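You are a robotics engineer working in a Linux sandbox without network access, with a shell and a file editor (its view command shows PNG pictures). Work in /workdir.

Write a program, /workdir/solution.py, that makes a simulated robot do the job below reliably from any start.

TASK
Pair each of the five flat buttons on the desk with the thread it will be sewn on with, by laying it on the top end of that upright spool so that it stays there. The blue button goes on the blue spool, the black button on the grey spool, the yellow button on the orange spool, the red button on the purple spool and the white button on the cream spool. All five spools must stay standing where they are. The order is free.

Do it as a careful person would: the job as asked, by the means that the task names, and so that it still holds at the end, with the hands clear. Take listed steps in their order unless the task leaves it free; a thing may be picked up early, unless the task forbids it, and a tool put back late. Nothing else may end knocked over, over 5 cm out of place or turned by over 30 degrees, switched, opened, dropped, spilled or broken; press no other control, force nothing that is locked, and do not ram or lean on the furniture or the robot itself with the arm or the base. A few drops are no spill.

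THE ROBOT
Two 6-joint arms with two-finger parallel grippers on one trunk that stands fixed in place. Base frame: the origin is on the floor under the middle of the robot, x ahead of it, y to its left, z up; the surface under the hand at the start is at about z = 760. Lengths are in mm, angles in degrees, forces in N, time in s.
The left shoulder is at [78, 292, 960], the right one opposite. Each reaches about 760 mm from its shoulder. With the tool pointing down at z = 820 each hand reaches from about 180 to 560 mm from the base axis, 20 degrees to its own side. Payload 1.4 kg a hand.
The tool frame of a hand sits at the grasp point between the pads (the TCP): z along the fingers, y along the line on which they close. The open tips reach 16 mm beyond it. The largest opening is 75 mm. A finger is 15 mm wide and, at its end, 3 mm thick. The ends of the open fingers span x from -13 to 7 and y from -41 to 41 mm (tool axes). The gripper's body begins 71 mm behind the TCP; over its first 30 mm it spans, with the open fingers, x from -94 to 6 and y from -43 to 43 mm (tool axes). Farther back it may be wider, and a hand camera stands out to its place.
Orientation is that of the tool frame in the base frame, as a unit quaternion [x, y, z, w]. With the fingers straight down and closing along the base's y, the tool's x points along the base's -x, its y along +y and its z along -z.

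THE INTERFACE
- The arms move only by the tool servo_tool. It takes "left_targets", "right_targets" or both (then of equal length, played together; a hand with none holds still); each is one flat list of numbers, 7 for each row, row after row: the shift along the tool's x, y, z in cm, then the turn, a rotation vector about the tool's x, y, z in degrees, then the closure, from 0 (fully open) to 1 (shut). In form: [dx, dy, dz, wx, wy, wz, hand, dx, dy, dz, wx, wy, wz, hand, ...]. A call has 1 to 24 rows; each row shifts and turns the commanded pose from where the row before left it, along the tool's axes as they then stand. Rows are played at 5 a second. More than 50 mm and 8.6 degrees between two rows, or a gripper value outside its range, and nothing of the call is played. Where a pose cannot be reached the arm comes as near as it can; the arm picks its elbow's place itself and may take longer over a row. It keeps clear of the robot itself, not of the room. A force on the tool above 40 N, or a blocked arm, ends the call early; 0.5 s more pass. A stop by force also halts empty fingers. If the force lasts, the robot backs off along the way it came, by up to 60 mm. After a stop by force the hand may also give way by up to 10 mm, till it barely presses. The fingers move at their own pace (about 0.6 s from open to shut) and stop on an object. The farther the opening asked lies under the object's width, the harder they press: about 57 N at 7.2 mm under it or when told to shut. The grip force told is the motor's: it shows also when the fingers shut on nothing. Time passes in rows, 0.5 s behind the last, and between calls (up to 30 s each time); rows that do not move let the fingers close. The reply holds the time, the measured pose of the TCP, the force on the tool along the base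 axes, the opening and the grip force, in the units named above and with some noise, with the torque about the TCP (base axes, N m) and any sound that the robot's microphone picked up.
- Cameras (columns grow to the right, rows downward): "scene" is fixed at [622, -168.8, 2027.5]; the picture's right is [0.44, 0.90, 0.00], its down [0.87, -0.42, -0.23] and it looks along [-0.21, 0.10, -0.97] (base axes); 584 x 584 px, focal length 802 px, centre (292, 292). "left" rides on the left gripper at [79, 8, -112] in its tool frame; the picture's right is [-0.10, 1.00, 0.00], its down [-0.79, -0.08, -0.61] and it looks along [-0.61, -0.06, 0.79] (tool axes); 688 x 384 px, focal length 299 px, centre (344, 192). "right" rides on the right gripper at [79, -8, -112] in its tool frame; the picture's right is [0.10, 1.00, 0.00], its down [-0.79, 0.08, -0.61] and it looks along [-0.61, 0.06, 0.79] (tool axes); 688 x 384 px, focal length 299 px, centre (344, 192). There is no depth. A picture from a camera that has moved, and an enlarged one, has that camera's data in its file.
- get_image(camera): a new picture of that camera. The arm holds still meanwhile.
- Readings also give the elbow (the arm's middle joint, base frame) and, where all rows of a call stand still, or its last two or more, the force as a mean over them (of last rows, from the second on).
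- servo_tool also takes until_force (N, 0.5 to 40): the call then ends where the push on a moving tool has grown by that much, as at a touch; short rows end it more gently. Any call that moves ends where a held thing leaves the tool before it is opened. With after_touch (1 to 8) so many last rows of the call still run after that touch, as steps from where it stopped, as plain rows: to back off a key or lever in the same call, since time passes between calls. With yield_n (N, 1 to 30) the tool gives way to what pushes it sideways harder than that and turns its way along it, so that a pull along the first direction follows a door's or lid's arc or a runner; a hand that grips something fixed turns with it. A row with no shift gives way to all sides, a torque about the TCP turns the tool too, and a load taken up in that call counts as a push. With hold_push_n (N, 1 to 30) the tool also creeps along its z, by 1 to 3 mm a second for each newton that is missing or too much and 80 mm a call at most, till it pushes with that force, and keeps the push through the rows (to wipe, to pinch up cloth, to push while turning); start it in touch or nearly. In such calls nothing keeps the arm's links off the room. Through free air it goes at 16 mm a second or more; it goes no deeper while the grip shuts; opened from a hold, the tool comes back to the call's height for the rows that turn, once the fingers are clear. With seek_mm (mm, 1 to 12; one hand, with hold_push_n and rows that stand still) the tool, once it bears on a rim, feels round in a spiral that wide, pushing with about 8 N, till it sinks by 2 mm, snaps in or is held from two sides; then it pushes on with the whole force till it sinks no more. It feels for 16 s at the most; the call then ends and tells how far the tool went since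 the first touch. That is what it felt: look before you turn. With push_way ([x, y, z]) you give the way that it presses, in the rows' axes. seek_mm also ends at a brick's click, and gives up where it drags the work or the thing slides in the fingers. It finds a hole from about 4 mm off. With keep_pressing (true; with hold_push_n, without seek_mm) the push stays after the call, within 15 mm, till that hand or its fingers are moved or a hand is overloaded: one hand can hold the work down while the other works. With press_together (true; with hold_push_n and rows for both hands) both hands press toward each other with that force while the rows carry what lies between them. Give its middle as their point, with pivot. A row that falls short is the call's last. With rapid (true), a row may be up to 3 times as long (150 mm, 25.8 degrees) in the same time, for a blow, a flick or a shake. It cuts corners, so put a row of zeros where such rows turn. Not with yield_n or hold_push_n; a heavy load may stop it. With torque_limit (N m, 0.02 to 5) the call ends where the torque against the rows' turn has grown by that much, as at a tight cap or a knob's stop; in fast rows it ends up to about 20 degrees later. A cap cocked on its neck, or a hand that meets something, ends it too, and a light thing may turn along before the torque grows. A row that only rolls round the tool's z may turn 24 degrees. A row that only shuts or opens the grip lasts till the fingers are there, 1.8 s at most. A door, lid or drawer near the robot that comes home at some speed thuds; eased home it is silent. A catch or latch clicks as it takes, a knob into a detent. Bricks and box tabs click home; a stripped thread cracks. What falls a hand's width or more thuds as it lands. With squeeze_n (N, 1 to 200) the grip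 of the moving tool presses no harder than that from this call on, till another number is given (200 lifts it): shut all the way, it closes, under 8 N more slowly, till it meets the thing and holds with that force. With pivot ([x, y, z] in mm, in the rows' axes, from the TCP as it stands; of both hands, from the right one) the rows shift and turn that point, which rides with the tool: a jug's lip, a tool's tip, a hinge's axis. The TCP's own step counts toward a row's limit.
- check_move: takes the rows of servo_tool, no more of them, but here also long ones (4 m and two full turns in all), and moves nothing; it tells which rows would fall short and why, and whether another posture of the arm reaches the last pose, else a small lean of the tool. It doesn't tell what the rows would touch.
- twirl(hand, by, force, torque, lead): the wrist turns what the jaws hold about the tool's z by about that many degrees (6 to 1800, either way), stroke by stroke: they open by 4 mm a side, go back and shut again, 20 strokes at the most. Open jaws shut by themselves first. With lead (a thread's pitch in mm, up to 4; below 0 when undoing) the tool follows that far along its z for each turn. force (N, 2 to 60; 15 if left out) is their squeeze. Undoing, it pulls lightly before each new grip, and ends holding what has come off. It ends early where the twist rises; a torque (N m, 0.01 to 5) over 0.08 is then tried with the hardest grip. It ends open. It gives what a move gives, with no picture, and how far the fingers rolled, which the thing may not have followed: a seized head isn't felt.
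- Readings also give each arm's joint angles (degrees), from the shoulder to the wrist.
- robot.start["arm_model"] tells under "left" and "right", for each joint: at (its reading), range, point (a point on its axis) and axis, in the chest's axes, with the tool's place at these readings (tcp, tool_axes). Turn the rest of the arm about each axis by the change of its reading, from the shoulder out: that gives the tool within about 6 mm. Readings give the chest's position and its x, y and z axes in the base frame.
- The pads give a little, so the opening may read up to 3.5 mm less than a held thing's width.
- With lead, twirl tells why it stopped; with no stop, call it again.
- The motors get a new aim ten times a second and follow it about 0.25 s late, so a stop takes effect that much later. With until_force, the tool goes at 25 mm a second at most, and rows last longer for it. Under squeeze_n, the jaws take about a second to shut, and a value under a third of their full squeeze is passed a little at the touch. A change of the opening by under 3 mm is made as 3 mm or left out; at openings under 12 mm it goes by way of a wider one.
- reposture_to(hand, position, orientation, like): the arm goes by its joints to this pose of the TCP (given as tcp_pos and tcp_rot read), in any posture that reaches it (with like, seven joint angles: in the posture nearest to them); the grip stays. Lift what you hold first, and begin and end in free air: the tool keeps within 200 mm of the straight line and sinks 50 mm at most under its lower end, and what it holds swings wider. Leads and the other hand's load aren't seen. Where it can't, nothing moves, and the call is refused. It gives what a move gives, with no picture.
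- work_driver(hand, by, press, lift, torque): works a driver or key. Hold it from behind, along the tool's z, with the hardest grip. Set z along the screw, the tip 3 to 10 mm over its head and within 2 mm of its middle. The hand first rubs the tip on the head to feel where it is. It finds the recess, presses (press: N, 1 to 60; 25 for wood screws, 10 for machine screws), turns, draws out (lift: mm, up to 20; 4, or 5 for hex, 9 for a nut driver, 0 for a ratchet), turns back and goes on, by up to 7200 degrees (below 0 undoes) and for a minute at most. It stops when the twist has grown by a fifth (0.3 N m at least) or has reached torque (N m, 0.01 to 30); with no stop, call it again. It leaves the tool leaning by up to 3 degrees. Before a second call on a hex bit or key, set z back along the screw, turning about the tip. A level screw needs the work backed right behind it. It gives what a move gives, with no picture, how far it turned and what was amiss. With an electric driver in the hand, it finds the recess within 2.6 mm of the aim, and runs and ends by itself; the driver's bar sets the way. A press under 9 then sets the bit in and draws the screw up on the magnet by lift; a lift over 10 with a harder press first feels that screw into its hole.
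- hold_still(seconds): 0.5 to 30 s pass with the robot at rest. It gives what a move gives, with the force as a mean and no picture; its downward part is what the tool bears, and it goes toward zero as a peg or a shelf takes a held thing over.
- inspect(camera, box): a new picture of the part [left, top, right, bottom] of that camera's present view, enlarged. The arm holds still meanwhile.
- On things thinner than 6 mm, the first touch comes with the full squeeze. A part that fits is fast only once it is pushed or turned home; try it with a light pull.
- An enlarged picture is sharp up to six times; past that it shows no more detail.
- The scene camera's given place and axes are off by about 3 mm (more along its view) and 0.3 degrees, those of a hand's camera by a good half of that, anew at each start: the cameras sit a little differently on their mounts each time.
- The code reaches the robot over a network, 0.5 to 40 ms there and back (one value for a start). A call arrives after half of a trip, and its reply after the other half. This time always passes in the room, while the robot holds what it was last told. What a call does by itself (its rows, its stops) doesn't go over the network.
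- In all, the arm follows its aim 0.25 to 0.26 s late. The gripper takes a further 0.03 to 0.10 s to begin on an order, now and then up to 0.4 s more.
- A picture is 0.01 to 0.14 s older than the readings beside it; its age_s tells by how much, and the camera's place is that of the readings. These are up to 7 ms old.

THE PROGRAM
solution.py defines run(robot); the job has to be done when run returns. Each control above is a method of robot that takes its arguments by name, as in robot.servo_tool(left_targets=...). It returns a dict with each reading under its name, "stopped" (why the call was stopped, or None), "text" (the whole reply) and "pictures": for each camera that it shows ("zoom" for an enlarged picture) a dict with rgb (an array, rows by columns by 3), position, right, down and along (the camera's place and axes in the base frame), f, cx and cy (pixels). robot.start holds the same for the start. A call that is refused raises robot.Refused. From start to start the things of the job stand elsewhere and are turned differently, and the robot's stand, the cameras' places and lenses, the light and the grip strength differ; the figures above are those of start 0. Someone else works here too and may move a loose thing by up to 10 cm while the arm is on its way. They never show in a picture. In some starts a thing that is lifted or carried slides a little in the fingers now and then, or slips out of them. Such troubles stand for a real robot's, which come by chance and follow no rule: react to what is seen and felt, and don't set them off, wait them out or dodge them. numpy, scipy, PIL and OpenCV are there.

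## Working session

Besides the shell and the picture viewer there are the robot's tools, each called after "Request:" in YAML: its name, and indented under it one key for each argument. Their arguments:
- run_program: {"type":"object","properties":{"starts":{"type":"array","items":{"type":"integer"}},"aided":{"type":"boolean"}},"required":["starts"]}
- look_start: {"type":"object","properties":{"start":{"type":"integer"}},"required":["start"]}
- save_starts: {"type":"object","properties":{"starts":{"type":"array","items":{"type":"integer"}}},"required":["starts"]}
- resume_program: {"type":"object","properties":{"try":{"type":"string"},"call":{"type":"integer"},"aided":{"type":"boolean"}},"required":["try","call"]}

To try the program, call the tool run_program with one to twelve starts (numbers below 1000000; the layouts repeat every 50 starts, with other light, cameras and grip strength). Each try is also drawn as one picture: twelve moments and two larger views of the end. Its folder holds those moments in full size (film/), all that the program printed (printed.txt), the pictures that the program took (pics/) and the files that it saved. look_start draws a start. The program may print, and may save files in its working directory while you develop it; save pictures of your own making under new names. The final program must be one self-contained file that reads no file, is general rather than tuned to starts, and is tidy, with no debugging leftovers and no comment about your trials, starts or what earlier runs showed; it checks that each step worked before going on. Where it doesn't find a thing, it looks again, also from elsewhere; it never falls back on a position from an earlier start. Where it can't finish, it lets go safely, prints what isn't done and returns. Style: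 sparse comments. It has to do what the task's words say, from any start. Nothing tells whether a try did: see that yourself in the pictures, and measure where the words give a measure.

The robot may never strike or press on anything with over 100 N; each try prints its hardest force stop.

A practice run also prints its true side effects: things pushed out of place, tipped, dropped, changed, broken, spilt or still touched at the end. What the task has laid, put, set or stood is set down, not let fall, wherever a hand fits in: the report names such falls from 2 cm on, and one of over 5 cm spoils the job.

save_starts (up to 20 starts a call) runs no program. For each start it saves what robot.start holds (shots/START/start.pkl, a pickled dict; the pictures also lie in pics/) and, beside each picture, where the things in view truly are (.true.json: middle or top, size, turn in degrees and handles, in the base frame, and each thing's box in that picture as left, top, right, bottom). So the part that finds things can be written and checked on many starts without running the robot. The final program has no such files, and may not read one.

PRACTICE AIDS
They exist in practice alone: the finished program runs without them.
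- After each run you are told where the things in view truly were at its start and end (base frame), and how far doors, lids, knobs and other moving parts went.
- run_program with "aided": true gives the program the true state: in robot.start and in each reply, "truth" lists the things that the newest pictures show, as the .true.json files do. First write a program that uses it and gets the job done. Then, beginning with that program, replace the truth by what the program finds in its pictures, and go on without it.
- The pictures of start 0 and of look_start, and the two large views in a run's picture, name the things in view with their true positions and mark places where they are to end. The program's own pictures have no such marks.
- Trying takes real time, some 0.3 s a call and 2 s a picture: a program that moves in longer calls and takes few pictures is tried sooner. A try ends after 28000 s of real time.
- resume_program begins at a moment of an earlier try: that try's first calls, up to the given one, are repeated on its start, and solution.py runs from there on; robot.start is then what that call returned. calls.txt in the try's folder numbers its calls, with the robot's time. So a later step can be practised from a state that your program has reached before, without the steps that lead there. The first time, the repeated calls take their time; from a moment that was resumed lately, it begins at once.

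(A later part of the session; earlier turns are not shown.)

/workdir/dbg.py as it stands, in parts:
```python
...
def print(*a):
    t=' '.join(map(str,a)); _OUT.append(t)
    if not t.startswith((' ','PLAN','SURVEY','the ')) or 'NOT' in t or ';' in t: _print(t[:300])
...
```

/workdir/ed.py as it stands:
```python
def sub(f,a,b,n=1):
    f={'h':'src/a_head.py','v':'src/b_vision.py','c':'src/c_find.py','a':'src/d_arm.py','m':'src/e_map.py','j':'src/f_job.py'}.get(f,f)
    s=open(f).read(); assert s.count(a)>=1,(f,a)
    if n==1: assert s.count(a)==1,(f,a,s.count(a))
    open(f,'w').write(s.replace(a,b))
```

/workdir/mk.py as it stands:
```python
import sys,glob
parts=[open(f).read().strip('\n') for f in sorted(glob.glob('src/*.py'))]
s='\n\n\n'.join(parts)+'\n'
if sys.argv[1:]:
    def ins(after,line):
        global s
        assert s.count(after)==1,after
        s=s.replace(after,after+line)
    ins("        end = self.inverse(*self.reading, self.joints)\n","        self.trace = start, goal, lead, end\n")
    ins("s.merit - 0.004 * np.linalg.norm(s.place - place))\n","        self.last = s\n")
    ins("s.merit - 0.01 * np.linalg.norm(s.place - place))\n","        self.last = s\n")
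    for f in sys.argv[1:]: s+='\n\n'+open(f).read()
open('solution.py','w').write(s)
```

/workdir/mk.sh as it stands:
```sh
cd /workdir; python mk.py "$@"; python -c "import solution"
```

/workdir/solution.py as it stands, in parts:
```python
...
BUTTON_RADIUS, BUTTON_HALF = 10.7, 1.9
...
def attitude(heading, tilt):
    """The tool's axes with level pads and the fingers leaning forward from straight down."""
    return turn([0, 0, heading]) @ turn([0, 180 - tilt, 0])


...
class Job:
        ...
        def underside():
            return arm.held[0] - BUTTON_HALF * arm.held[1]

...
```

```bash
cd /workdir && cat t38.py && python t38.py 10 2>&1 | tail -30; cat src/a_head.py
```

```text
from lg import *
import re,collections
D=[]
for f in sorted(glob.glob('runs/*/log.pkl')):
    if not int(sys.argv[1])<=int(f[5:8]): continue
    L=pickle.load(open(f,'rb'))
    for a,b in zip(L,L[1:]):
        if a['held'] is not None and b['held'] is None and b['truth'] and len(b['args'])==2 and abs(b['args'][0][2]-LAID)<.01:
            T=b['truth']; T=T['things'] if isinstance(T,dict) else T
            p=b['args'][0]
            bs=[np.array(t['centre']) for t in T if t['name']=='button' and apart(t['centre'],p)<25 and t['centre'][2]>810]
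            sp=[np.array(t['centre']) for t in T if t['name']=='thread spool' and apart(t['centre'],p)<25]
            if not bs or not sp: continue
            z=a['rot'][:,2]; y=a['rot'][:,1]; fw=unit(np.cross(y,UP)); tilt=np.degrees(np.arctan2(z@fw,-z[2]))
            name=[k[1] for k,q in a['places'].items() if k[0]=='spool' and apart(q,p)<3][0]
            d=(bs[0]-sp[0])*[1,1,0]
            v=view_of(b); s=measure(v,'button',p,reach=6)
            D.append((tilt,d@fw,d@y,name,f[5:-8]))
A=np.array([d[:3] for d in D])
for lo,hi in((-9,9),(9,15),(15,21),(21,27),(27,33),(33,50)):
    m=(A[:,0]>=lo)&(A[:,0]<hi)
    if m.any(): print(lo,hi,m.sum(),'mean',A[m,1:].mean(0),'sd',A[m,1:].std(0),'max',np.abs(A[m,1:]).max(0))
for n in PAIRS.values():
    m=np.array([d[3]==n for d in D]); print(n,m.sum(),A[m,1:].mean(0),A[m,1:].std(0))
print([(round(d[0]),round(float(d[1]),1),d[3],d[4]) for d in D if d[0]>27])
-9 9 19 mean [-0.54 -0.16] sd [1.08 0.61] max [2.82 1.17]
9 15 133 mean [-0.25 -0.1 ] sd [1.06 0.63] max [3.16 1.66]
15 21 57 mean [ 0.15 -0.03] sd [1.09 0.66] max [3.16 1.92]
21 27 33 mean [0.47 0.05] sd [1.35 0.74] max [3.15 1.54]
27 33 26 mean [ 0.56 -0.15] sd [1.73 0.82] max [4.38 1.99]
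33 50 74 mean [ 0.69 -0.15] sd [1.5  0.84] max [5.78 2.21]
blue 68 [ 0.08 -0.05] [1.12 0.65]
grey 68 [-0.38 -0.2 ] [1.06 0.6 ]
orange 68 [ 0.53 -0.24] [1.59 0.7 ]
purple 69 [-0.12  0.16] [1.18 0.77]
cream 69 [ 0.55 -0.13] [1.35 0.75]
[(30, -2.0, 'blue', '010_start1'), (30, 4.4, 'orange', '010_start1'), (30, 1.9, 'orange', '010_start16'), (36, -1.0, 'cream', '010_start16'), (30, -3.0, 'blue', '010_start4'), (30, -3.0, 'cream', '010_start4'), (36, 0.0, 'blue', '011_start1'), (30, 1.9, 'orange', '011_start1'), (30, 2.9, 'orange', '011_start16'), (42, 2.0, 'cream', '011_start16'), (42, 0.0, 'blue', '011_start4'), (30, 2.2, 'cream', '011_start4'), (36, -0.9, 'orange', '012_start13'), (35, 2.5, 'orange', '012_start23'), (42, 1.8, 'orange', '012_start27'), (42, 1.9, 'cream', '012_start29'), (30, 0.0, 'grey', '012_start6'), (42, 1.9, 'purple', '012_start6'), (29, 3.2, 'orange', '013_start10'), (30, 0.2, 'orange', '013_start15'), (30, 2.0, 'cream', '013_start17'), (42, 5.8, 'orange', '013_start27'), (30, 0.0, 'orange', '013_start7'), (29, 1.9, 'orange', '013_start8'), (30, 0.2, 'purple', '013_start8'), (29, 1.0, 'orange', '015_start26'), (30, 0.0, 'orange', '015_start28'), (36, 1.0, 'blue', '015_start54'), (30, 1.1, 'cream', '015_start54'), (30, -0.1, 'grey', '015_start56'), (42, -0.7, 'purple', '015_start56'), (30, 0.7, 'orange', '015_start66'), (42, 1.0, 'cream', '015_start66'), (42, 4.5, 'orange', '015_start77'), (42, -0.2, 'cream', '015_start79'), (42, 1.1, 'cream', '018_start29'), (30, 0.0, 'cream', '018_start67'), (30, 0.1, 'blue', '019_start60'), (30, 0.9, 'orange', '019_start60'), (42, 0.9, 'blue', '019_start62'), (42, 2.1, 'blue', '019_start72'), (30, -0.2, 'blue', '020_start52'), (30, -1.7, 'orange', '020_start66'), (42, 2.0, 'blue', '020_start66'), (42, -0.0, 'cream',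 '020_start66'), (42, 0.0, 'blue', '020_start70'), (37, 1.2, 'orange', '020_start73'), (36, 0.9, 'blue', '020_start73'), (36, 0.3, 'orange', '023_start47'), (30, 0.0, 'orange', '026_start115'), (42, 0.0, 'blue', '028_start101'), (42, -0.2, 'grey', '028_start101'), (37, 1.2, 'orange', '028_start101'), (42, 0.0, 'purple', '028_start101'), (42, 4.2, 'cream', '028_start101'), (42, 0.0, 'grey', '028_start103'), (36, 1.9, 'orange', '028_start103'), (42, 0.0, 'purple', '028_start103'), (42, 0.0, 'cream', '028_start103'), (42, 0.0, 'blue', '028_start103'), (42, 0.0, 'blue', '028_start107'), (42, 2.9, 'grey', '028_start107'), (36, 0.0, 'orange', '028_start107'), (42, 0.9, 'purple', '028_start107'), (42, 0.0, 'cream', '028_start107'), (36, 0.0, 'grey', '028_start108'), (42, -1.2, 'orange', '028_start108'), (42, 0.7, 'purple', '028_start108'), (36, 1.0, 'cream', '028_start108'), (42, -0.1, 'blue', '028_start108'), (42, 1.9, 'blue', '028_start116'), (42, -2.2, 'grey', '028_start116'), (36, 1.9, 'orange', '028_start116'), (42, 0.0, 'purple', '028_start116'), (42, 0.0, 'cream', '028_start116'), (42, 3.0, 'blue', '028_start119'), (42, 1.8, 'grey', '028_start119'), (36, 0.0, 'orange', '028_start119'), (42, 0.9, 'purple', '028_start119'), (42, -0.4, 'cream', '028_start119'), (36, -1.0, 'blue', '028_start123'), (42, -1.5, 'grey', '028_start123'), (42, 0.0, 'orange', '028_start123'), (36, 0.2, 'purple', '028_start123'), (42, 1.0, 'cream', '028_start123'), (42, -1.0, 'blue', '028_start126'), (42, -1.0, 'grey', '028_start126'), (36, 0.3, 'orange', '028_start126'), (42, -1.0, 'purple', '028_start126'), (42, 2.0, 'cream', '028_start126'), (42, -1.2, 'grey', '028_start127'), (42, 0.0, 'orange', '028_start127'), (36, 0.0, 'purple', '028_start127'), (42, 0.1, 'cream', '028_start127'), (36, 0.0, 'blue',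 '028_start127'), (36, 1.0, 'blue', '028_start129'), (42, 3.0, 'grey', '028_start129'), (42, 0.0, 'orange', '028_start129'), (36, -1.2, 'purple', '028_start129'), (42, 5.1, 'cream', '028_start129')]
"""Lay each button on the top end of its spool.

The scene camera maps the desk. A hand's camera then measures, against that map, where the
hand truly is, and guides the last millimetres. Lengths are in mm, angles in degrees.
"""
from dataclasses import dataclass

import cv2
import numpy as np
from scipy.optimize import linear_sum_assignment
from scipy.spatial.transform import Rotation

PAIRS = {"blue": "blue", "black": "grey", "yellow": "orange", "red": "purple", "white": "cream"}

# Brightness, redness and yellowness against the grey desk, as logarithms.
COLOURS = {
    ("button", "blue"): (0.1, -0.6, -0.65), ("spool", "blue"): (-0.35, -0.3, -0.7),
    ("button", "black"): (-0.6, -0.07, -0.13), ("spool", "grey"): (-0.45, -0.05, -0.1),
    ("button", "yellow"): (0.4, 0.14, 0.9), ("spool", "orange"): (-0.1, 0.55, 0.55),
    ("button", "red"): (0.0, 0.9, -0.04), ("spool", "purple"): (-0.45, 0.3, -0.7),
    ("button", "white"): (0.5, -0.03, -0.06), ("spool", "cream"): (-0.08, 0.01, 0.09),
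}

UP = np.array([0.0, 0.0, 1.0])
DESK = 760.0
BUTTON_RADIUS, BUTTON_HALF = 10.7, 1.9
SPOOL_RADIUS, SPOOL_HEIGHT = 12.5, 58.0
# A button's place is its middle, a spool's the middle of its top end.
LEVEL = {"button": DESK + BUTTON_HALF, "spool": DESK + SPOOL_HEIGHT}
LAID = LEVEL["spool"] + BUTTON_HALF
WORK_AREA = np.array([[190.0, -480.0], [700.0, 480.0]])

# Outlines: circles as (radius, height), +1 / -1 if paler / darker inside, number of edge samples.
RIM = ([(9.4, -1.9), (10.73, -1.0), (10.6, 0.0), (10.14, 1.0), (9.2, 1.9)], 0, 64)
CORE = ([(6.81, 0.0), (6.81, -3.06)], 1, 48)
BORE = ([(5.46, 0.0)], -1, 24)
SHOULDER = ([(11.25, -3.48)], 0, 32)
THREAD = ([(11.25, -3.48), (12.47, -6.1), (12.47, -52.2), (11.07, -54.9)], 0, 96)
SHAPE = {"button": [RIM], "spool": [CORE, BORE, THREAD, SHOULDER]}

# Corners in the tool frame; a finger's y counts outward from its pad. TIP lies between the lowest two.
TIP = np.array([6.0, 0.0, 16.2])
FINGER_OUTLINE = np.array([[6, 7.43, -10], [6, 2.86, 15.58], [6, 1.98, 16.36], [5.29, 0, 16.15],
                           [-4.35, 0, 16.14], [-5.96, 0, 15.21], [-18.4, 0, 1.35]])
FINGER_END = np.array([[6, 0, 16], [6, 3, 16], [-4, 3, 16], [-4, 0, 16],
                       [6, 0, -10], [6, 7, -10], [-31, 7, -10], [-31, 0, -10]], float)
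FINGER_ROOT = np.vstack([FINGER_END[4:], [[6, 0, -60], [6, 25, -60], [-83, 25, -60], [-83, 0, -60]]])
PALM = np.array([[x, y, z] for z in (-62, -100) for x in (-94, 6) for y in (-55, 55)], float)
CAMERA = np.array([[x, y, z] for x, z in ((6, -95), (100, -92), (118, -118)) for y in (-32, 32)], float)
FULL_OPENING, PICK_GAP, RELEASE_GAP = 75.0, 34.0, 40.0
GRIP_HEIGHT = 1.1  # of a button's middle over fingertips that rest on the desk
TRAVEL_HEIGHT = LAID + 42
SQUEEZE = 25
TRIES = 5


class Setback(Exception):
    """A step did not work out; the job goes on from a new look at the desk."""


def unit(v):
    return v / np.linalg.norm(v, axis=-1, keepdims=True)


def turn(vector):
    return Rotation.from_rotvec(vector, degrees=True).as_matrix()


def turn_of(matrix):
    return Rotation.from_matrix(matrix).as_rotvec(degrees=True)


def turn_between(a, b):
    axis = np.cross(a, b)
    sine = np.linalg.norm(axis)
    return axis / max(sine, 1e-9) * np.degrees(np.arctan2(sine, a @ b))


def lean(axis):
    return np.linalg.norm(turn_between(axis, UP))


def across(axis):
    a = unit(np.cross([0, 1, 0] if abs(axis[1]) < 0.8 else [1, 0, 0], axis))
    return a, np.cross(axis, a)


def apart(a, b):
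    return np.linalg.norm((np.asarray(a)[..., :2] - np.asarray(b)[..., :2]), axis=-1)


def at_height(place, z):
    return np.r_[place[:2], z]


def square(place, half):
    return np.array([place[:2] - half, place[:2] + half])


def turned_points(circles, place, axis):
    a, b = across(axis)
    angle = np.linspace(0, 2 * np.pi, 72, endpoint=False)[:, None]
    ring = np.cos(angle) * a + np.sin(angle) * b
    return np.concatenate([place + r * ring + h * axis for r, h in circles])
```

```bash
cd /workdir && cat src/d_arm.py src/e_map.py
```

```text
def attitude(heading, tilt):
    """The tool's axes with level pads and the fingers leaning forward from straight down."""
    return turn([0, 0, heading]) @ turn([0, 180 - tilt, 0])


def finger(corners, side, opening):
    return (corners + [0, opening / 2, 0]) * [1, side, 1]


class Arm:
    """One arm: its kinematics, its motions, and the error of its readings against the map."""

    JOINTS = [0, 1, 3, 4, 5, 6]
    DEAD_BAND = np.array([0.15, 0.5, 0.25, 0.2, 0.15, 0.15])
    MOST_DOUBT = np.array([8.0] * 3 + [3.0] * 3)

    def __init__(self, robot, side):
        self.robot, self.side = robot, side
        self.outward = 1 if side == "left" else -1
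        start = robot.start
        model = {key: np.array(value) for key, value in start["arm_model"][side].items()}
        chest, chest_axes = np.array(start["chest position"]), np.array(start["chest axes"]).T
        self.zero, self.limits = model["at"][self.JOINTS], model["range"][self.JOINTS]
        self.joint_axes = unit(model["axis"][self.JOINTS] @ chest_axes.T)
        self.joint_points = model["point"][self.JOINTS] @ chest_axes.T + chest
        self.zero_pose = (chest + chest_axes @ model["tcp"],
                          Rotation.from_matrix(chest_axes @ model["tool_axes"].T).as_matrix())
        self.take_reading(start)
        self.aim, self.gap = self.reading, FULL_OPENING
        camera, (p, r) = View(start["pictures"][side]), self.reading
        self.camera_place, self.camera_axes = r.T @ (camera.eye - p), camera.axes @ r
        self.lead = np.outer([-1, 1], self.DEAD_BAND)  # by how much each joint trails, going down and up
        self.forget_error()
        self.mount_shift = np.zeros(3)  # the camera's true place less its given one, in the tool frame
        self.held = None  # place and axis of the held button in the tool frame
        self.grip = None  # its key, and the place and tilt at which it was picked
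        self.adrift = False  # a move fell short, so the commanded pose is known only roughly
        self.parked = self.calibrated = False

    def forget_error(self):
        self.shift, self.twist, self.doubt = np.zeros(3), np.eye(3), np.diag(self.MOST_DOUBT ** 2)

    def take_reading(self, reply):
        self.reading = (np.array(reply[f"{self.side}_tcp_pos"], float),
                        Rotation.from_quat(reply[f"{self.side}_tcp_rot"]).as_matrix())
        self.joints = np.array(reply[f"{self.side}_joint angles"], float)[self.JOINTS]
        self.opening, self.upthrust = reply[f"{self.side}_opening"], reply[f"{self.side}_force"][2]

    @property
    def rotation(self):
        return self.reading[1] @ self.twist

    @property
    def holding(self):
        return self.held is not None and self.opening > 2

    def to_map(self, points):
        return self.reading[0] + self.shift + points @ self.rotation.T

    def to_tool(self, points):
        return (points - self.reading[0] - self.shift) @ self.rotation

    def reading_for(self, point, place, rotation):
        """What the arm reads when a point of the tool is at this place on the map."""
        return place - rotation @ point - self.shift, rotation @ self.twist.T

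    def correct(self, error, doubt):
        self.shift = self.shift + error[:3]
        self.twist = self.reading[1].T @ turn(error[3:]) @ self.rotation
        self.doubt = doubt

    def forward(self, joints):
        r, t, axes, points = np.eye(3), np.zeros(3), [], []
        for axis, point, angle in zip(self.joint_axes, self.joint_points, joints - self.zero):
            axes.append(r @ axis)
            points.append(r @ point + t)
            step = turn(axes[-1] * angle)
            r, t = step @ r, step @ (t - points[-1]) + points[-1]
        p = r @ self.zero_pose[0] + t
        return p, r @ self.zero_pose[1], np.vstack([np.cross(np.radians(axes), p - points).T, np.transpose(axes)])

    def inverse(self, p, r, joints):
        for _ in range(25):
            at, facing, slope = self.forward(joints)
            miss = np.r_[p - at, turn_of(r @ facing.T)]
            if np.abs(miss).max() < 0.002:
                return joints
            step = np.linalg.lstsq(slope, miss, rcond=None)[0]
            joints = joints + step / max(1, np.abs(step).max() / 20)
        return None

    def bearing(self, place):
        d = place - self.joint_points[0]
        return np.degrees(np.arctan2(d[1], d[0]))

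    def posture(self, point, place, rotation):
        """Joint angles for a pose, or None if it lies near a limit or needs a straight arm."""
        seed = np.array([-self.outward * self.bearing(place), 25, 95, 30, 90, 0])
        joints = self.inverse(*self.reading_for(point, place, rotation), seed)
        if joints is None or joints[2] < 32 or np.any(np.abs(joints - self.limits.mean(axis=1))
                                                      > np.ptp(self.limits, axis=1) / 2 - 4):
            return None
        return joints

    def strain(self, place, rotation):
        """The cost of coming down at a place: the straighter the arm, the less exactly it moves."""
        postures = [self.posture(TIP, spot, rotation) for spot in (at_height(place, TRAVEL_HEIGHT), place)]
        if any(joints is None for joints in postures):
            return np.inf
        return (max(50 - min(joints[2] for joints in postures), 0) / 4) ** 2

    def clears_trunk(self, place, rotation):
        """Asks the robot whether the hand can come down at a place, with some room to spare."""
        spots = at_height(place, TRAVEL_HEIGHT), place - [12, 0, 12]
        poses = [self.aim] + [self.reading_for(TIP, spot, rotation) for spot in spots]
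        rows = [[*r0.T @ (p - p0) / 10, *turn_of(r0.T @ r)] for (p0, r0), (p, r) in zip(poses, poses[1:])]
        return "row 2: the arm would meet" not in self.robot.check_move(**self.targets(rows))["text"]

    def targets(self, rows):
        closure = np.clip(1 - self.gap / FULL_OPENING, 0, 1)
        return {f"{self.side}_targets": [float(value) for row in rows for value in (*row, closure)]}

    def play(self, rows, aim, **options):
        before = self.reading
        reply = self.robot.servo_tool(**self.targets(rows), **options)
        self.take_reading(reply)
        self.aim, self.parked = aim, False
        if reply["stopped"] or "out of reach" in reply["text"]:
            self.aim, self.adrift = self.reading, True
        self.add_doubt(before)
        if reply["stopped"] or np.linalg.norm(self.aim[0] - aim[0]) > 20:
            raise Setback(f"the {self.side} arm did not get there: {reply['stopped'] or 'out of reach'}")

    def add_doubt(self, before):
        """The error of the readings changes with the posture."""
        moved = np.linalg.norm(self.reading[0] - before[0])
        turned = np.linalg.norm(turn_of(self.reading[1] @ before[1].T))
        sideways = unit(np.cross(UP, self.reading[0] - self.joint_points[0]))
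        drift, swivel = 0.25 + 0.02 * moved + 0.06 * turned, 0.15 + 0.004 * moved + 0.03 * turned
        self.doubt = self.doubt + np.diag([drift ** 2] * 3 + [swivel ** 2] * 3)
        self.doubt[:3, :3] += 2.0 ** 2 * np.outer(sideways, sideways)  # play in the first joint
        cap = np.minimum(self.MOST_DOUBT / np.sqrt(np.diag(self.doubt)), 1)
        self.doubt *= np.outer(cap, cap)

    def glide(self, p, r, pace, swing=0.0):
        """Shifts the commanded pose along a line, easing in and out, and lets the arm settle.

        pace is in mm a row; swing is the largest joint turn, which slows a nearly straight arm down.
        """
        p0, r0 = self.aim
        spin = turn_of(r0.T @ r)
        count = int(np.ceil(1.5 * max(np.linalg.norm(p - p0) / pace, np.linalg.norm(spin) / 8, 6 * swing / pace, 0.1)))
        rest = [[0] * 6] * (2 if pace < 30 else 4)
        if count + len(rest) > 24:
            self.glide((p0 + p) / 2, r0 @ turn(spin / 2), pace, swing / 2)
            return self.glide(p, r, pace, swing / 2)
        s = np.linspace(0, 1, count + 1)
        s = s * s * (3 - 2 * s)
        rows = [[*(r0 @ turn(spin * a)).T @ (p - p0) * (b - a) / 10, *spin * (b - a)] for a, b in zip(s, s[1:])]
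        self.play(rows + rest, (p, r))

    def travel(self, point, place, rotation):
        self.lead = np.outer([-1, 1], self.DEAD_BAND)
        self.glide(*self.reading_for(point, place, rotation), pace=45)

    def step(self, point, place, rotation, pace=12, learn=0.6):
        """A short move, aimed beyond its goal by what the joints' friction will take."""
        start = self.inverse(*self.reading, self.joints)
        goal = self.inverse(*self.reading_for(point, place, rotation), self.joints)
        if start is None or goal is None:
            raise Setback(f"the {self.side} arm cannot reach {np.round(place)}")
        ways = np.array([goal < start - 0.05, goal > start + 0.05])
        lead = np.where(ways.any(axis=0), (ways * self.lead).sum(axis=0), self.lead.mean(axis=0))
        self.glide(*self.forward(goal + lead)[:2], pace, np.abs(goal - start).max())
        end = self.inverse(*self.reading, self.joints)
        if end is not None:
            stuck = np.abs(end - start) < 0.2 * np.abs(goal - start)
            more = learn * (goal - end + stuck * np.sign(goal - start) * 0.15)
            self.lead = np.sort(np.clip(self.lead + ways * more, -2, 2), axis=0)

    def touch_down(self, point, place, rotation):
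        """Lowers the hand in short steps until the desk stops it, then eases the pressure."""
        self.step(point, place + 3 * UP, rotation, learn=0)
        for depth in (0, 2.5, 5, 7.5, 10):
            before = self.reading[0][2]
            self.step(point, place - depth * UP, rotation, learn=0)
            stalled = before - self.reading[0][2] < 1 and (self.to_map(point) - place)[2] < 0.6 * depth - 0.5
            if depth >= 5 and stalled and self.upthrust > 3.5:
                break
        self.step(point, np.r_[place[:2], self.to_map(point)[2] - 1.2], rotation, learn=0)

    def set_gap(self, gap, **options):
        self.gap = gap
        self.play([[0] * 6] * 2, self.aim, **options)

    def rise(self):
        """Lifts the fingers to where they clear the spools: straight up, as far as the arm's reach allows."""
        tip = self.to_map(TIP)
        if tip[2] < TRAVEL_HEIGHT - 12:
            for back in (0, 0.01, 0.02, 0.04, 0.08):
                goal = at_height(tip + back * (self.joint_points[0] - tip), TRAVEL_HEIGHT)
                joints = self.inverse(*self.reading_for(TIP, goal, self.rotation), self.joints)
                if joints is not None and joints[2] > 22:
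                    break
            self.step(TIP, goal, self.rotation, pace=20, learn=0)

    def park(self):
        if not self.parked:
            self.rise()
            self.gap = FULL_OPENING
            tip = self.to_map(TIP)
            if tip[2] < 900 and abs(tip[1]) < 400:
                self.travel(TIP, np.r_[tip[:2] + 0.2 * (self.joint_points[0] - tip)[:2], 910], self.rotation)
            self.travel(TIP, np.array([225, 500 * self.outward, 960]), attitude(50 * self.outward, 0))
            self.parked = True
            if self.adrift:
                self.take_reading(self.robot.reposture_to(
                    hand=self.side, position=self.aim[0].tolist(), like=np.insert(self.joints, 2, 0).tolist(),
                    orientation=Rotation.from_matrix(self.aim[1]).as_quat().tolist()))
                self.adrift = False
            if np.linalg.norm(self.shift) > 20 or np.linalg.norm(turn_of(self.twist)) > 9:
                self.forget_error()

    def look(self, middle=None, span=None, masked=True):
        """A picture in the map's frame, with the hand masked; enlarged to a span round a place if given."""
        if middle is None:
            picture = self.robot.get_image(camera=self.side)["pictures"][self.side]
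        else:
            whole = self.robot.start["pictures"][self.side]
            x, y, depth = self.camera_axes @ (self.to_tool(middle) - self.camera_place)
            size = np.array(whole["rgb"].shape[1::-1])
            half = size / 2 * np.clip(whole["f"] * span / max(depth, 50) / size[1], 1 / 6, 1)
            centre = np.clip([whole["cx"], whole["cy"]] + whole["f"] * np.array([x, y]) / max(depth, 50),
                             half, size - half)
            box = [float(value) for value in (*(centre - half), *(centre + half))]
            picture = self.robot.inspect(camera=self.side, box=box)["pictures"]["zoom"]
        view = View(picture)
        r = view.axes.T @ self.camera_axes
        self.reading = view.eye - r @ self.camera_place, r
        view.displace(self.rotation @ r.T, self.reading[0], self.shift + self.rotation @ self.mount_shift)
        if masked:
            for side in (-1, 1):
                view.hide(self.to_map(finger(FINGER_END, side, self.opening)), 1)
                view.hide(self.to_map(finger(FINGER_ROOT, side, self.opening)), 2)
            view.hide(self.to_map(PALM), 2)
            if self.held:
                view.hide(self.to_map(turned_points(RIM[0], *self.held)), 0.8)
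        return view

    def calibrate(self):
        """Finds the camera's true place on the hand from the outlines of the open fingers."""
        def outlines(place, _):
            for side in (-1, 1):
                corners = place + finger(FINGER_OUTLINE, side, FULL_OPENING) @ self.rotation.T
                yield *along_path(view, corners, 90, closed=False), 0

        view = self.look(self.to_map(np.array([-2.0, 0, 9])), 64, masked=False)
        guesses = [self.to_map(np.array([x, y, 0])) for x in (-2.5, 0, 2.5) for y in (-2, 0, 2)]
        s = max((fit_outlines(view, "hand", outlines, guess, UP, 0.01, 3) for guess in guesses), key=lambda s: s.merit)
        shift = self.to_tool(s.place)
        if s.support.min() > 0.5 and s.support.mean() > 0.72 and np.linalg.norm(shift) < 12:
            self.mount_shift, self.calibrated = -shift, True


class Desk:
    """The map: where each button and spool was last seen, under its kind and colour."""

    def __init__(self, robot):
        self.robot = robot
        self.places = {}
        self.lost = set(COLOURS)

    def paired(self, name):
        button, spool = self.places.get(("button", name)), self.places.get(("spool", PAIRS[name]))
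        return button is not None and spool is not None and button[2] == LAID and apart(button, spool) < 10

    def scene_views(self):
        """Enlarged, overlapping pictures of the work area."""
        whole = View(self.robot.start["pictures"]["scene"])
        x, y = (np.arange(WORK_AREA[0, i], WORK_AREA[1, i], 20) for i in (0, 1))
        grid = np.array([[a, b, DESK + 30] for a in x for b in y])
        pixels = whole.project(grid)
        pixels = pixels[whole.shows(pixels)]
        half, margin = whole.size[0] / 4.8, 45 * whole.scale(grid.mean(axis=0))
        low = np.maximum(pixels.min(axis=0) - margin, 0) + half
        high = np.minimum(pixels.max(axis=0) + margin, whole.size) - half
        count = np.ceil(np.maximum(high - low, 0) / (2 * half - 2 * margin)).astype(int) + 1
        for u in np.linspace(low[0], high[0], count[0]):
            for v in np.linspace(low[1], high[1], count[1]):
                if (np.abs(pixels - [u, v]).max(axis=1) < half - margin).any():
                    box = [float(value) for value in (u - half, v - half, u + half, v + half)]
                    yield View(self.robot.inspect(camera="scene", box=box)["pictures"]["zoom"])

    def identify(self, seen, doubt):
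        """Names sightings by their colour and by where things were last seen."""
        keys = list(COLOURS)
        cost = np.full((len(seen), len(keys) + len(seen)), 1e3)
        for row, s in zip(cost, seen):
            row[len(keys):] = 8 + 40 * s.merit
            for column, key in enumerate(keys):
                if key[0] == s.kind:
                    distance = apart(s.place, self.places[key]) if key in self.places else np.inf
                    row[column] = colour_cost(s.colour, key) + min((distance / doubt) ** 2, 10)
        return {keys[column]: seen[row] for row, column in zip(*linear_sum_assignment(cost)) if column < len(keys)}

    def survey(self):
        """Maps the desk anew with the scene camera."""
        seen = []
        for view in self.scene_views():
            for s in sightings(view, WORK_AREA, raised=False):
                top = view.on_level(s.place, LAID)
                if s.kind == "button" and any(self.paired(name) and apart(top, self.places["button", name]) < 9
                                              for name in PAIRS):
                    s.level = LAID
                s.place = np.r_[view.on_level(s.place, s.level)[:2], s.level]
                seen.append(s)
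        seen.sort(key=lambda s: s.merit + 0.3 * (s.kind == "spool"), reverse=True)
        seen = [s for i, s in enumerate(seen) if all(apart(s.place, other.place) > 15 for other in seen[:i])]
        named, self.lost = self.identify(seen, 6), set(COLOURS)
        for name, thread in PAIRS.items():
            button, spool = ("button", name), ("spool", thread)
            still_laid = self.paired(name) and button in named and named[button].level == LAID
            if spool in named and not (still_laid and apart(named[spool].place, self.places[spool]) > 15):
                self.note(spool, named[spool].place)
            if button in named and self.paired(name) == (named[button].level == LAID):
                self.note(button, named[button].place)

    def note(self, key, place):
        """Enters a place. A bare spool bears no button; a raised button has its spool under it."""
        name = next(name for name in PAIRS if key in (("button", name), ("spool", PAIRS[name])))
        button, spool = ("button", name), ("spool", PAIRS[name])
        if key == spool and self.paired(name):
            self.places[button] = np.r_[self.places[button][:2], LEVEL["button"]]
            self.lost.add(button)
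        self.places[key] = place
        self.lost.discard(key)
        if place[2] == LAID and spool in self.lost:
            self.lost.discard(spool)
            if not self.paired(name):
                self.places[spool] = np.r_[place[:2], LEVEL["spool"]]

    def rename(self, key, other):
        self.note(other, self.places.pop(key))
        self.lost.add(key)

    def register(self, arm, seen, sure):
        """Corrects the hand's pose and the map from named sightings, and returns those that fit.

        Only a sure sighting may put a thing in a new place or at a new height.
        """
        anywhere = 300.0
        slack = {key: 1.0 if key in self.places else anywhere for key, s in seen.items()
                 if sure or key in self.places and self.places[key][2] == s.level}
        while slack:
            terms = {}
            for key in slack:
                s = seen[key]
                slope = np.eye(5, 6)
                slope[:3, 3:] = np.cross(np.eye(3), np.radians(s.place - arm.to_map(np.zeros(3)))).T
                mapped = np.r_[self.places.get(key, s.place)[:2], s.level]
                miss = np.r_[mapped - s.place, turn_between(s.axis, UP)[:2]]
                tilt = 0.2 if s.kind == "spool" else 0.8
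                noise = 6 * s.spread + np.diag([slack[key], slack[key], 0.3, tilt, tilt]) ** 2
                terms[key] = slope, miss, noise, mapped
            doubt = np.linalg.inv(np.linalg.inv(arm.doubt)
                                  + sum(h.T @ np.linalg.solve(n, h) for h, _, n, _ in terms.values()))
            error = doubt @ sum(h.T @ np.linalg.solve(n, m) for h, m, n, _ in terms.values())
            surprise = {key: (m - h @ error) @ np.linalg.solve(n - h @ doubt @ h.T, m - h @ error)
                        for key, (h, m, n, _) in terms.items()}
            worst = max(surprise, key=surprise.get)
            if surprise[worst] < 25:
                arm.correct(error, doubt)
                for key, (h, m, n, mapped) in terms.items():
                    self.note(key, mapped - np.r_[slack[key] ** 2 * np.linalg.solve(n, m - h @ error)[:2], 0])
                break
            if sure and slack[worst] < anywhere:
                slack[worst] = anywhere
            else:
                del slack[worst]
        return set(slack)

    def clearance(self, points, but):
        """The least distance from points to the things on the desk."""
        least = np.inf
        for key, place in self.places.items():
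            if key != but:
                radius = SPOOL_RADIUS if key[0] == "spool" else BUTTON_RADIUS
                top = place[2] + (BUTTON_HALF if key[0] == "button" else 0)
                aside, above = apart(points, place) - radius, points[:, 2] - top
                gaps = np.where(above > 0, np.hypot(np.maximum(aside, 0), above), np.maximum(aside, above))
                # To brush a button on the desk does no harm; to brush a spool topples it.
                least = min(least, gaps.min() + (8 if place[2] == LEVEL["button"] else 0))
        return least
```

```bash
cd /workdir && cat src/b_vision.py src/c_find.py
```

```text
class View:
    """A picture, its camera's pose, and a mask of what stands in front of the desk's things."""

    def __init__(self, picture):
        self.rgb = np.asarray(picture["rgb"], np.float32)
        self.eye = np.array(picture["position"], float)
        u, _, vt = np.linalg.svd(np.array([picture[k] for k in ("right", "down", "along")], float))
        self.axes = u @ vt
        self.f = picture["f"]
        self.centre = np.array([picture["cx"], picture["cy"]]) - 0.5
        self.size = np.array(self.rgb.shape[1::-1])
        self.hidden = np.zeros(self.rgb.shape[:2], np.uint8)
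        self.blurred = {0: self.rgb}

    def displace(self, rotation, about, shift):
        self.eye = about + rotation @ (self.eye - about) + shift
        self.axes = self.axes @ rotation.T

    def project(self, points):
        d = (points - self.eye) @ self.axes.T
        return self.centre + self.f * d[..., :2] / np.maximum(d[..., 2:], 1.0)

    def scale(self, point):
        return self.f / max((point - self.eye) @ self.axes[2], 1.0)

    def on_level(self, point, z):
        return self.eye + (point - self.eye) * (z - self.eye[2]) / (point[2] - self.eye[2])

    def footprint(self, z, area):
        """The part of an area at height z that the picture shows, or None."""
        x, y = (np.arange(area[0][i], area[1][i] + 8, 8) for i in (0, 1))
        grid = np.stack(np.broadcast_arrays(x[None, :], y[:, None], z), axis=-1)
        shown = grid[self.shows(self.project(grid))][:, :2]
        return np.array([shown.min(axis=0) - 8, shown.max(axis=0) + 8]) if len(shown) else None

    def sample(self, pixels, blur=0):
        if blur not in self.blurred:
            self.blurred[blur] = cv2.GaussianBlur(self.rgb, (0, 0), blur)
        pixels = pixels.astype(np.float32)
        return cv2.remap(self.blurred[blur], pixels[..., 0], pixels[..., 1], cv2.INTER_LINEAR,
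                         borderMode=cv2.BORDER_REPLICATE)

    def hide(self, points, margin):
        hull = cv2.convexHull(np.int32(np.clip(self.project(points), -2e4, 2e4)))
        cv2.fillConvexPoly(self.hidden, hull, 1)
        width = 2 * margin * self.scale(points[0])
        cv2.polylines(self.hidden, [hull], True, 1, int(np.clip(width, 1, 100)))

    def shows(self, pixels, border=3):
        inside = np.all((pixels > border) & (pixels < self.size - 1 - border), axis=-1)
        at = np.clip(pixels, 0, self.size - 1).round().astype(int)
        return inside & (self.hidden[at[..., 1], at[..., 0]] == 0)


@dataclass
class Sighting:
    kind: str
    place: np.ndarray
    axis: np.ndarray
    spread: np.ndarray  # covariance of the place and of the axis' two tilts
    support: np.ndarray  # for each outline, the share of its visible part that lies on an edge
    visible: np.ndarray
    merit: float
    scale: float
    colour: np.ndarray = None
    level: float = None  # the height at which it must be

    @property
    def sound(self):
        if self.kind == "button":
            return self.visible[0] > 0.5 and self.support[0] > 0.65 and self.merit > 0.33 * self.visible[0]
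        core, _, thread, shoulder = self.support
        # Pale thread can fade into the desk on one side, so a clear shoulder makes up for it.
        return (self.visible[2] > 0.3 and thread > (0.36 if shoulder > 0.7 else 0.55)
                and (core > 0.5 or self.visible[0] < 0.5))


def along_path(view, corners, count, closed=True):
    """Points spread evenly over a path in the picture, and the path's normals there."""
    if closed:
        corners = np.vstack([corners, corners[:1]])
    pixels = view.project(corners)
    steps = np.diff(pixels, axis=0)
    length = np.r_[0, np.cumsum(np.linalg.norm(steps, axis=1))]
    at = (np.arange(count) + 0.5) * length[-1] / count
    points = np.stack([np.interp(at, length, corners[:, i]) for i in range(3)], axis=1)
    tangent = unit(steps[np.searchsorted(length, at) - 1])
    return points, tangent[:, ::-1] * [1, -1]


def silhouettes(view, shape, place, axis):
    for circles, sign, count in shape:
        points = turned_points(circles, place, axis)
        pixels = view.project(points)
        hull = cv2.convexHull(np.float32(pixels - pixels.mean(axis=0)), returnPoints=False)[:, 0]
        yield *along_path(view, points[hull], count), sign


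def find_edges(view, pixels, normals, reach, sign):
    """Offset and strength of the likeliest edge along each normal."""
    blur = float(np.clip(round(reach / 2) / 2, 0.5, 4))
    offsets = np.linspace(-reach, reach, 33)
    step = offsets[1] - offsets[0]
    half = max(step, 0.6)
    out, side = normals[:, None], normals[:, None, ::-1] * [1, -1]
    line = pixels[:, None] + offsets[:, None] * out
    rise = sum(view.sample(line + s * side - half * out, blur) - view.sample(line + s * side + half * out, blur)
               for s in (-1.2 * blur, 0, 1.2 * blur))
    rise *= 0.42 * np.hypot(blur, 0.6 * half) / half
    # Shadows change the brightness alone, so a change of hue counts for more.
    strength = np.sqrt(rise.mean(axis=2) ** 2 + 4 * rise.var(axis=2))
    if sign:
        strength *= sign * rise[..., 1:].sum(axis=2) > 0
    mid = strength[:, 1:-1]
    merit = (mid >= strength[:, :-2]) * (mid > strength[:, 2:]) * mid / (mid + 12)
    merit *= np.exp(-2 * (offsets[1:-1] / reach) ** 2)
    rows, best = np.arange(len(pixels)), merit.argmax(axis=1) + 1
    a, b, c = (strength[rows, best + i] for i in (-1, 0, 1))
    fine = np.clip((a - c) / (2 * np.minimum(a - 2 * b + c, -1e-6)), -0.5, 0.5)
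    return offsets[best] + step * fine, b * (merit.max(axis=1) > 0)


def fit_outlines(view, kind, outlines, place, axis, tilt_doubt, search):
    """Shifts and tilts a model until its outlines lie on the picture's edges."""
    first_place, first_axis = place, axis
    prior = np.diag([30.0 ** -2] * 3 + [tilt_doubt ** -2] * 2)
    for round_, width in enumerate(np.maximum(search * np.array([1, 1, 0.7, 0.5, 0.3, 0, 0]), 0.7)):
        scale = view.scale(place)
        reach = max(width * scale, 2.0)
        a, b = across(axis)
        slopes, misses, strengths, seen = [], [], [], []
        for points, normals, sign in outlines(place, axis):
            pixels = view.project(points)
            miss, strength = find_edges(view, pixels, normals, reach, sign)
            motions = [*np.eye(3), *(np.cross(np.radians(w), points - place) for w in (a, b))]
            slopes.append(np.stack([((view.project(points + 0.1 * m) - pixels) * normals).sum(axis=1) * 10
                                    for m in motions], axis=1))
            seen.append(view.shows(pixels))
            misses.append(miss)
            strengths.append(seen[-1] * strength)
        slope, miss, strength = map(np.concatenate, (slopes, misses, strengths))
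        weight = strength ** 2 / (strength ** 2 + 36)
        noise = max(reach / 5, 0.4)
        back = turn_between(axis, first_axis)
        pull = prior @ np.r_[first_place - place, back @ a, back @ b]
        step = np.zeros(5)
        for _ in range(5):
            w = weight / (1 + ((miss - slope @ step) / noise) ** 2) ** (1 if round_ < 3 else 2) / (2 * noise) ** 2
            information = slope.T @ (slope * w[:, None]) + prior
            step = np.linalg.solve(information, slope.T @ (w * miss) + pull)
        place, axis = place + step[:3], turn(step[3] * a + step[4] * b) @ axis
    close = max(0.2 * scale, 0.85)
    support = [np.sum((np.abs(m - s @ step) < close) & (e > 3)) / max(v.sum(), 1)
               for s, m, e, v in zip(slopes, misses, strengths, seen)]
    merit = np.mean(strength / (strength + 15) / (1 + ((miss - slope @ step) / close) ** 2))
    return Sighting(kind, place, axis, np.linalg.inv(information), np.array(support),
                    np.array([v.mean() for v in seen]), merit, scale)


def best_overlay(view, kind, place, axis, reach, depth):
    """Tries the outline at each shift within reach and each range within a share; returns the best place."""
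    scale, centre = view.scale(place), view.project(place)
    pitch = max((0.3 if kind == "button" else 0.45) * scale, 0.7)
    samples = [((pixel - centre) / pitch, round(np.arctan2(normal[1], normal[0]) * 12 / np.pi), sign)
               for points, normals, sign in silhouettes(view, SHAPE[kind], place, axis)
               for pixel, normal in zip(view.project(points), normals)]
    offsets = np.array([sample[0] for sample in samples])
    n, extent = int(reach * scale / pitch) + 1, np.abs(offsets).max()
    border = int(extent * (1 + depth)) + 2
    cells = np.arange(-n - border, n + border + 1) * pitch
    pixels = centre + np.stack(np.meshgrid(cells, cells), axis=-1)
    patch, shown = view.sample(pixels, float(np.clip(round(1.2 * pitch) / 2, 0.5, 4))), view.shows(pixels)
    gx, gy = (cv2.Sobel(patch, -1, *d) / 4 for d in ((1, 0), (0, 1)))
    mix = np.float32(4 / 3 * np.eye(3) - 1 / 3)  # the same weighting of hue as in find_edges
    xx, yy, xy = (((a @ mix) * b).sum(axis=2) for a, b in ((gx, gx), (gy, gy), (gx, gy)))
    edge = np.sqrt(xx + yy)
    edge = edge / (edge + 12) / (xx + yy + 1e-3) ** 2
    responses = {}
    for way, sign in {sample[1:] for sample in samples}:
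        c, s = np.float32([np.cos(way * np.pi / 12), np.sin(way * np.pi / 12)])
        response = edge * (c * c * xx + 2 * c * s * xy + s * s * yy) ** 2
        if sign:
            response *= sign * (c * gx[..., 1:] + s * gy[..., 1:]).sum(axis=2) < 0
        responses[way, sign] = np.where(shown, response, 0.15)
    best = -1, place
    for size in np.linspace(1 - depth, 1 + depth, 2 * int(depth * extent / 1.5) + 3):
        corners = np.round(offsets * size).astype(int) + border
        score = sum(responses[sample[1:]][y:y + 2 * n + 1, x:x + 2 * n + 1] for (x, y), sample in zip(corners, samples))
        if score.max() > best[0]:
            row, column = np.unravel_index(score.argmax(), score.shape)
            moved = place + np.array([column - n, row - n]) @ view.axes[:2] * pitch / scale
            best = score.max(), view.eye + (moved - view.eye) / size
    return best[1]


def measure(view, kind, place, axis=UP, reach=3.0, depth=0.08, tilt_doubt=4.0):
    """The best fit of a button or spool near a given place."""
    def outlines(p, a):
        return silhouettes(view, SHAPE[kind], p, a)

    place = best_overlay(view, kind, place, axis, reach, depth)
    s = fit_outlines(view, kind, outlines, place, axis, tilt_doubt, 1.0 if kind == "button" else 2.0)
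    if kind == "spool" and 0.4 < s.support[2] < 0.9:  # the foot may lie farther off than the first pass reached
        s = max(s, fit_outlines(view, kind, outlines, s.place, s.axis, tilt_doubt, 4.0), key=lambda s: s.merit)
    return s


def circle_kernel(radius, pitch, width):
    n = int((radius + 3 * width) / pitch)
    y, x = np.mgrid[-n:n + 1, -n:n + 1].astype(np.float32) * pitch
    kernel = np.exp(-0.5 * ((np.hypot(x, y) - radius) / width) ** 2)
    return kernel / kernel.sum(), np.arctan2(y, x)


def candidates(view, kind, z, area, most):
    """Places at height z that look round like a button, or like a spool's pale core."""
    def correlate(image, kernel):
        return cv2.filter2D(image, -1, kernel, borderType=cv2.BORDER_CONSTANT)

    area = view.footprint(z, area)
    if area is None:
        return []
    pitch = 0.5 if kind == "spool" else 0.8
    x, y = (np.arange(area[0][i], area[1][i], pitch) for i in (0, 1))
    grid = np.stack(np.broadcast_arrays(x[None, :], y[:, None], z), axis=-1)
    pixels = view.project(grid)
    shown = view.shows(pixels)
    blur = min(round(view.scale(grid.mean(axis=(0, 1))) * pitch) / 2, 3)
    plan = cv2.GaussianBlur(view.sample(pixels, blur), (0, 0), 0.8)
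    gx, gy = (cv2.Sobel(plan, -1, *d) * shown[..., None] / (8 * pitch) for d in ((1, 0), (0, 1)))
    sizes, scores = (0.9, 1.0, 1.12), []
    if kind == "spool":
        gx, gy = gx[..., 1:].mean(axis=2), gy[..., 1:].mean(axis=2)
        norm = 2 * (np.hypot(gx, gy) + 2)
        for size in sizes:
            rings = [(sign, *circle_kernel(r * size, pitch, 0.45)) for r, sign in ((5.0, 1), (7.2, -1))]
            scores.append(sum(sign * (correlate(gx / norm, k * np.cos(t)) + correlate(gy / norm, k * np.sin(t)))
                              for sign, k, t in rings))
    else:
        xx, yy, xy = ((a * b).mean(axis=2) for a, b in ((gx, gx), (gy, gy), (gx, gy)))
        norm = xx + yy + 3
        for size in sizes:
            k, t = circle_kernel(11 * size, pitch, 0.6)
            scores.append(correlate((xx - yy) / norm, k * np.cos(2 * t)) + correlate(2 * xy / norm, k * np.sin(2 * t)))
    score = np.max(scores, axis=0)
    found = []
    while len(found) < most and score.max() > (0.27 if kind == "spool" else 0.4):
        row, column = np.unravel_index(score.argmax(), score.shape)
        found.append(grid[row, column])
        cv2.circle(score, (int(column), int(row)), int(10 / pitch), 0, -1)
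    return found


def colours_at(view, sighting, circles):
    pixels = view.project(turned_points(circles, sighting.place, sighting.axis))
    return view.sample(pixels[None])[0][view.shows(pixels)] + 4


def colour_of(view, sighting):
    """Brightness, redness and yellowness of a thing against the grey desk around it, or None if it is hidden."""
    def middling(colours, key, low, high):
        order = np.argsort(key)
        return colours[order[int(low * len(order)):int(high * len(order)) + 1]].mean(axis=0)

    if sighting.kind == "button":
        own = colours_at(view, sighting, [(r, 1.3) for r in (6, 7, 8, 8.7, 9.4)])
        around = colours_at(view, sighting, [(r, -BUTTON_HALF) for r in (17, 22, 28)])
        share = (0.1, 0.45)  # glare only ever makes a button paler
    else:
        own = colours_at(view, sighting, [(r, -3.1) for r in (8.5, 9.3, 10)])
        around = colours_at(view, sighting, [(r, -SPOOL_HEIGHT) for r in (22, 30, 40)])
        share = (0.15, 0.55)
    if min(len(own), len(around)) < 20:
        return None
    grey = around[np.ptp(np.log(around), axis=1) < 0.4]
    grey = middling(grey, grey.sum(axis=1), 0.4, 0.8) if len(grey) > 30 else np.median(around.max(axis=1))
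    r, g, b = np.log(middling(own, own.min(axis=1), *share) / grey)
    return np.array([max(r, g, b, -1), r - g, g - b])


def colour_cost(colour, key):
    usual = np.array(COLOURS[key])
    return np.sum(((colour - usual) / np.r_[0.3, 0.07 + 0.33 * np.abs(usual[1:])]) ** 2)


def has_colour(sighting, key):
    least = min(colour_cost(sighting.colour, other) for other in COLOURS if other[0] == key[0])
    return colour_cost(sighting.colour, key) < min(least + 3, 18)


def is_bare(view, spool):
    """A bare top shows the core as a white ring, paler than the thread round it and the bore in it."""
    ring, thread, bore = (colours_at(view, spool, c) for c in ([(6.1, 0)], [(9.3, -3.2)], [(2, 0), (3.5, 0)]))
    if min(len(ring), len(thread), len(bore)) < 10:
        return False
    pale = np.median(ring.min(axis=1))
    return (pale > 1.4 * np.percentile(thread.min(axis=1), 40) and pale > 1.28 * np.percentile(bore.min(axis=1), 30)
            and np.ptp(np.log(np.median(ring, axis=0))) < 0.35)


def stands_on_spool(view, button):
    before = view.hidden.copy()
    view.hide(turned_points(RIM[0], button.place, button.axis), 0.8)
    spool = measure(view, "spool", button.place - BUTTON_HALF * UP, reach=5, depth=0.04)
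    view.hidden = before
    return spool.sound


def sightings(view, area, raised):
    """Bare spools, buttons on spools (if raised) and buttons on the desk; a spool masks what lies behind it."""
    found = []
    for kind, z in [("spool", LEVEL["spool"])] + raised * [("button", LAID)] + [("button", LEVEL["button"])]:
        for guess in candidates(view, kind, z, area, 8):
            s = measure(view, kind, guess, depth=0.1)
            if not s.sound or s.visible[0] < 0.5 or s.scale < 0.75:
                continue
            if kind == "spool" and not (s.merit > 0.35 * s.visible.mean() and is_bare(view, s)):
                continue
            if raised and (abs(s.place[2] - z) > 25 or z == LAID and not stands_on_spool(view, s)):
                continue
            s.colour, s.level = colour_of(view, s), z
            if s.colour is not None:
                found.append(s)
                if z > LEVEL["button"]:
                    view.hide(turned_points(THREAD[0] + RIM[0] * (z == LAID), s.place, s.axis), 0.5)
    return found
```

```bash
cd /workdir && python - <<'E'
from ed import sub
sub('j','''        def underside():
            return arm.held[0] - BUTTON_HALF * arm.held[1]
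''','''        def underside():
            # The more the hand leans, the flatter the camera's view, and the nearer the held button seems.
            tilt = arm.grip[2]
            return arm.held[0] - BUTTON_HALF * arm.held[1] + attitude(0, tilt).T @ [(tilt - 15) / 25, 0, 0]
''')
E
sh mk.sh && python -m pyflakes solution.py; python - <<'E'
import sys; sys.path.insert(0,'/workdir')
import solution as s, numpy as np
print(s.attitude(30,42) @ (s.attitude(0,42).T @ [1,0,0]), s.attitude(0,42)[:,2])
E
md5sum solution.py; awk 'length>120' solution.py | wc -l
```

```text
[ 8.66025404e-01  5.00000000e-01 -2.69673555e-17] [ 0.66913061  0.         -0.74314483]
3920f471ec9db09dc0c4974867333fb5  solution.py
0
python3.13: No module named pyflakes
```

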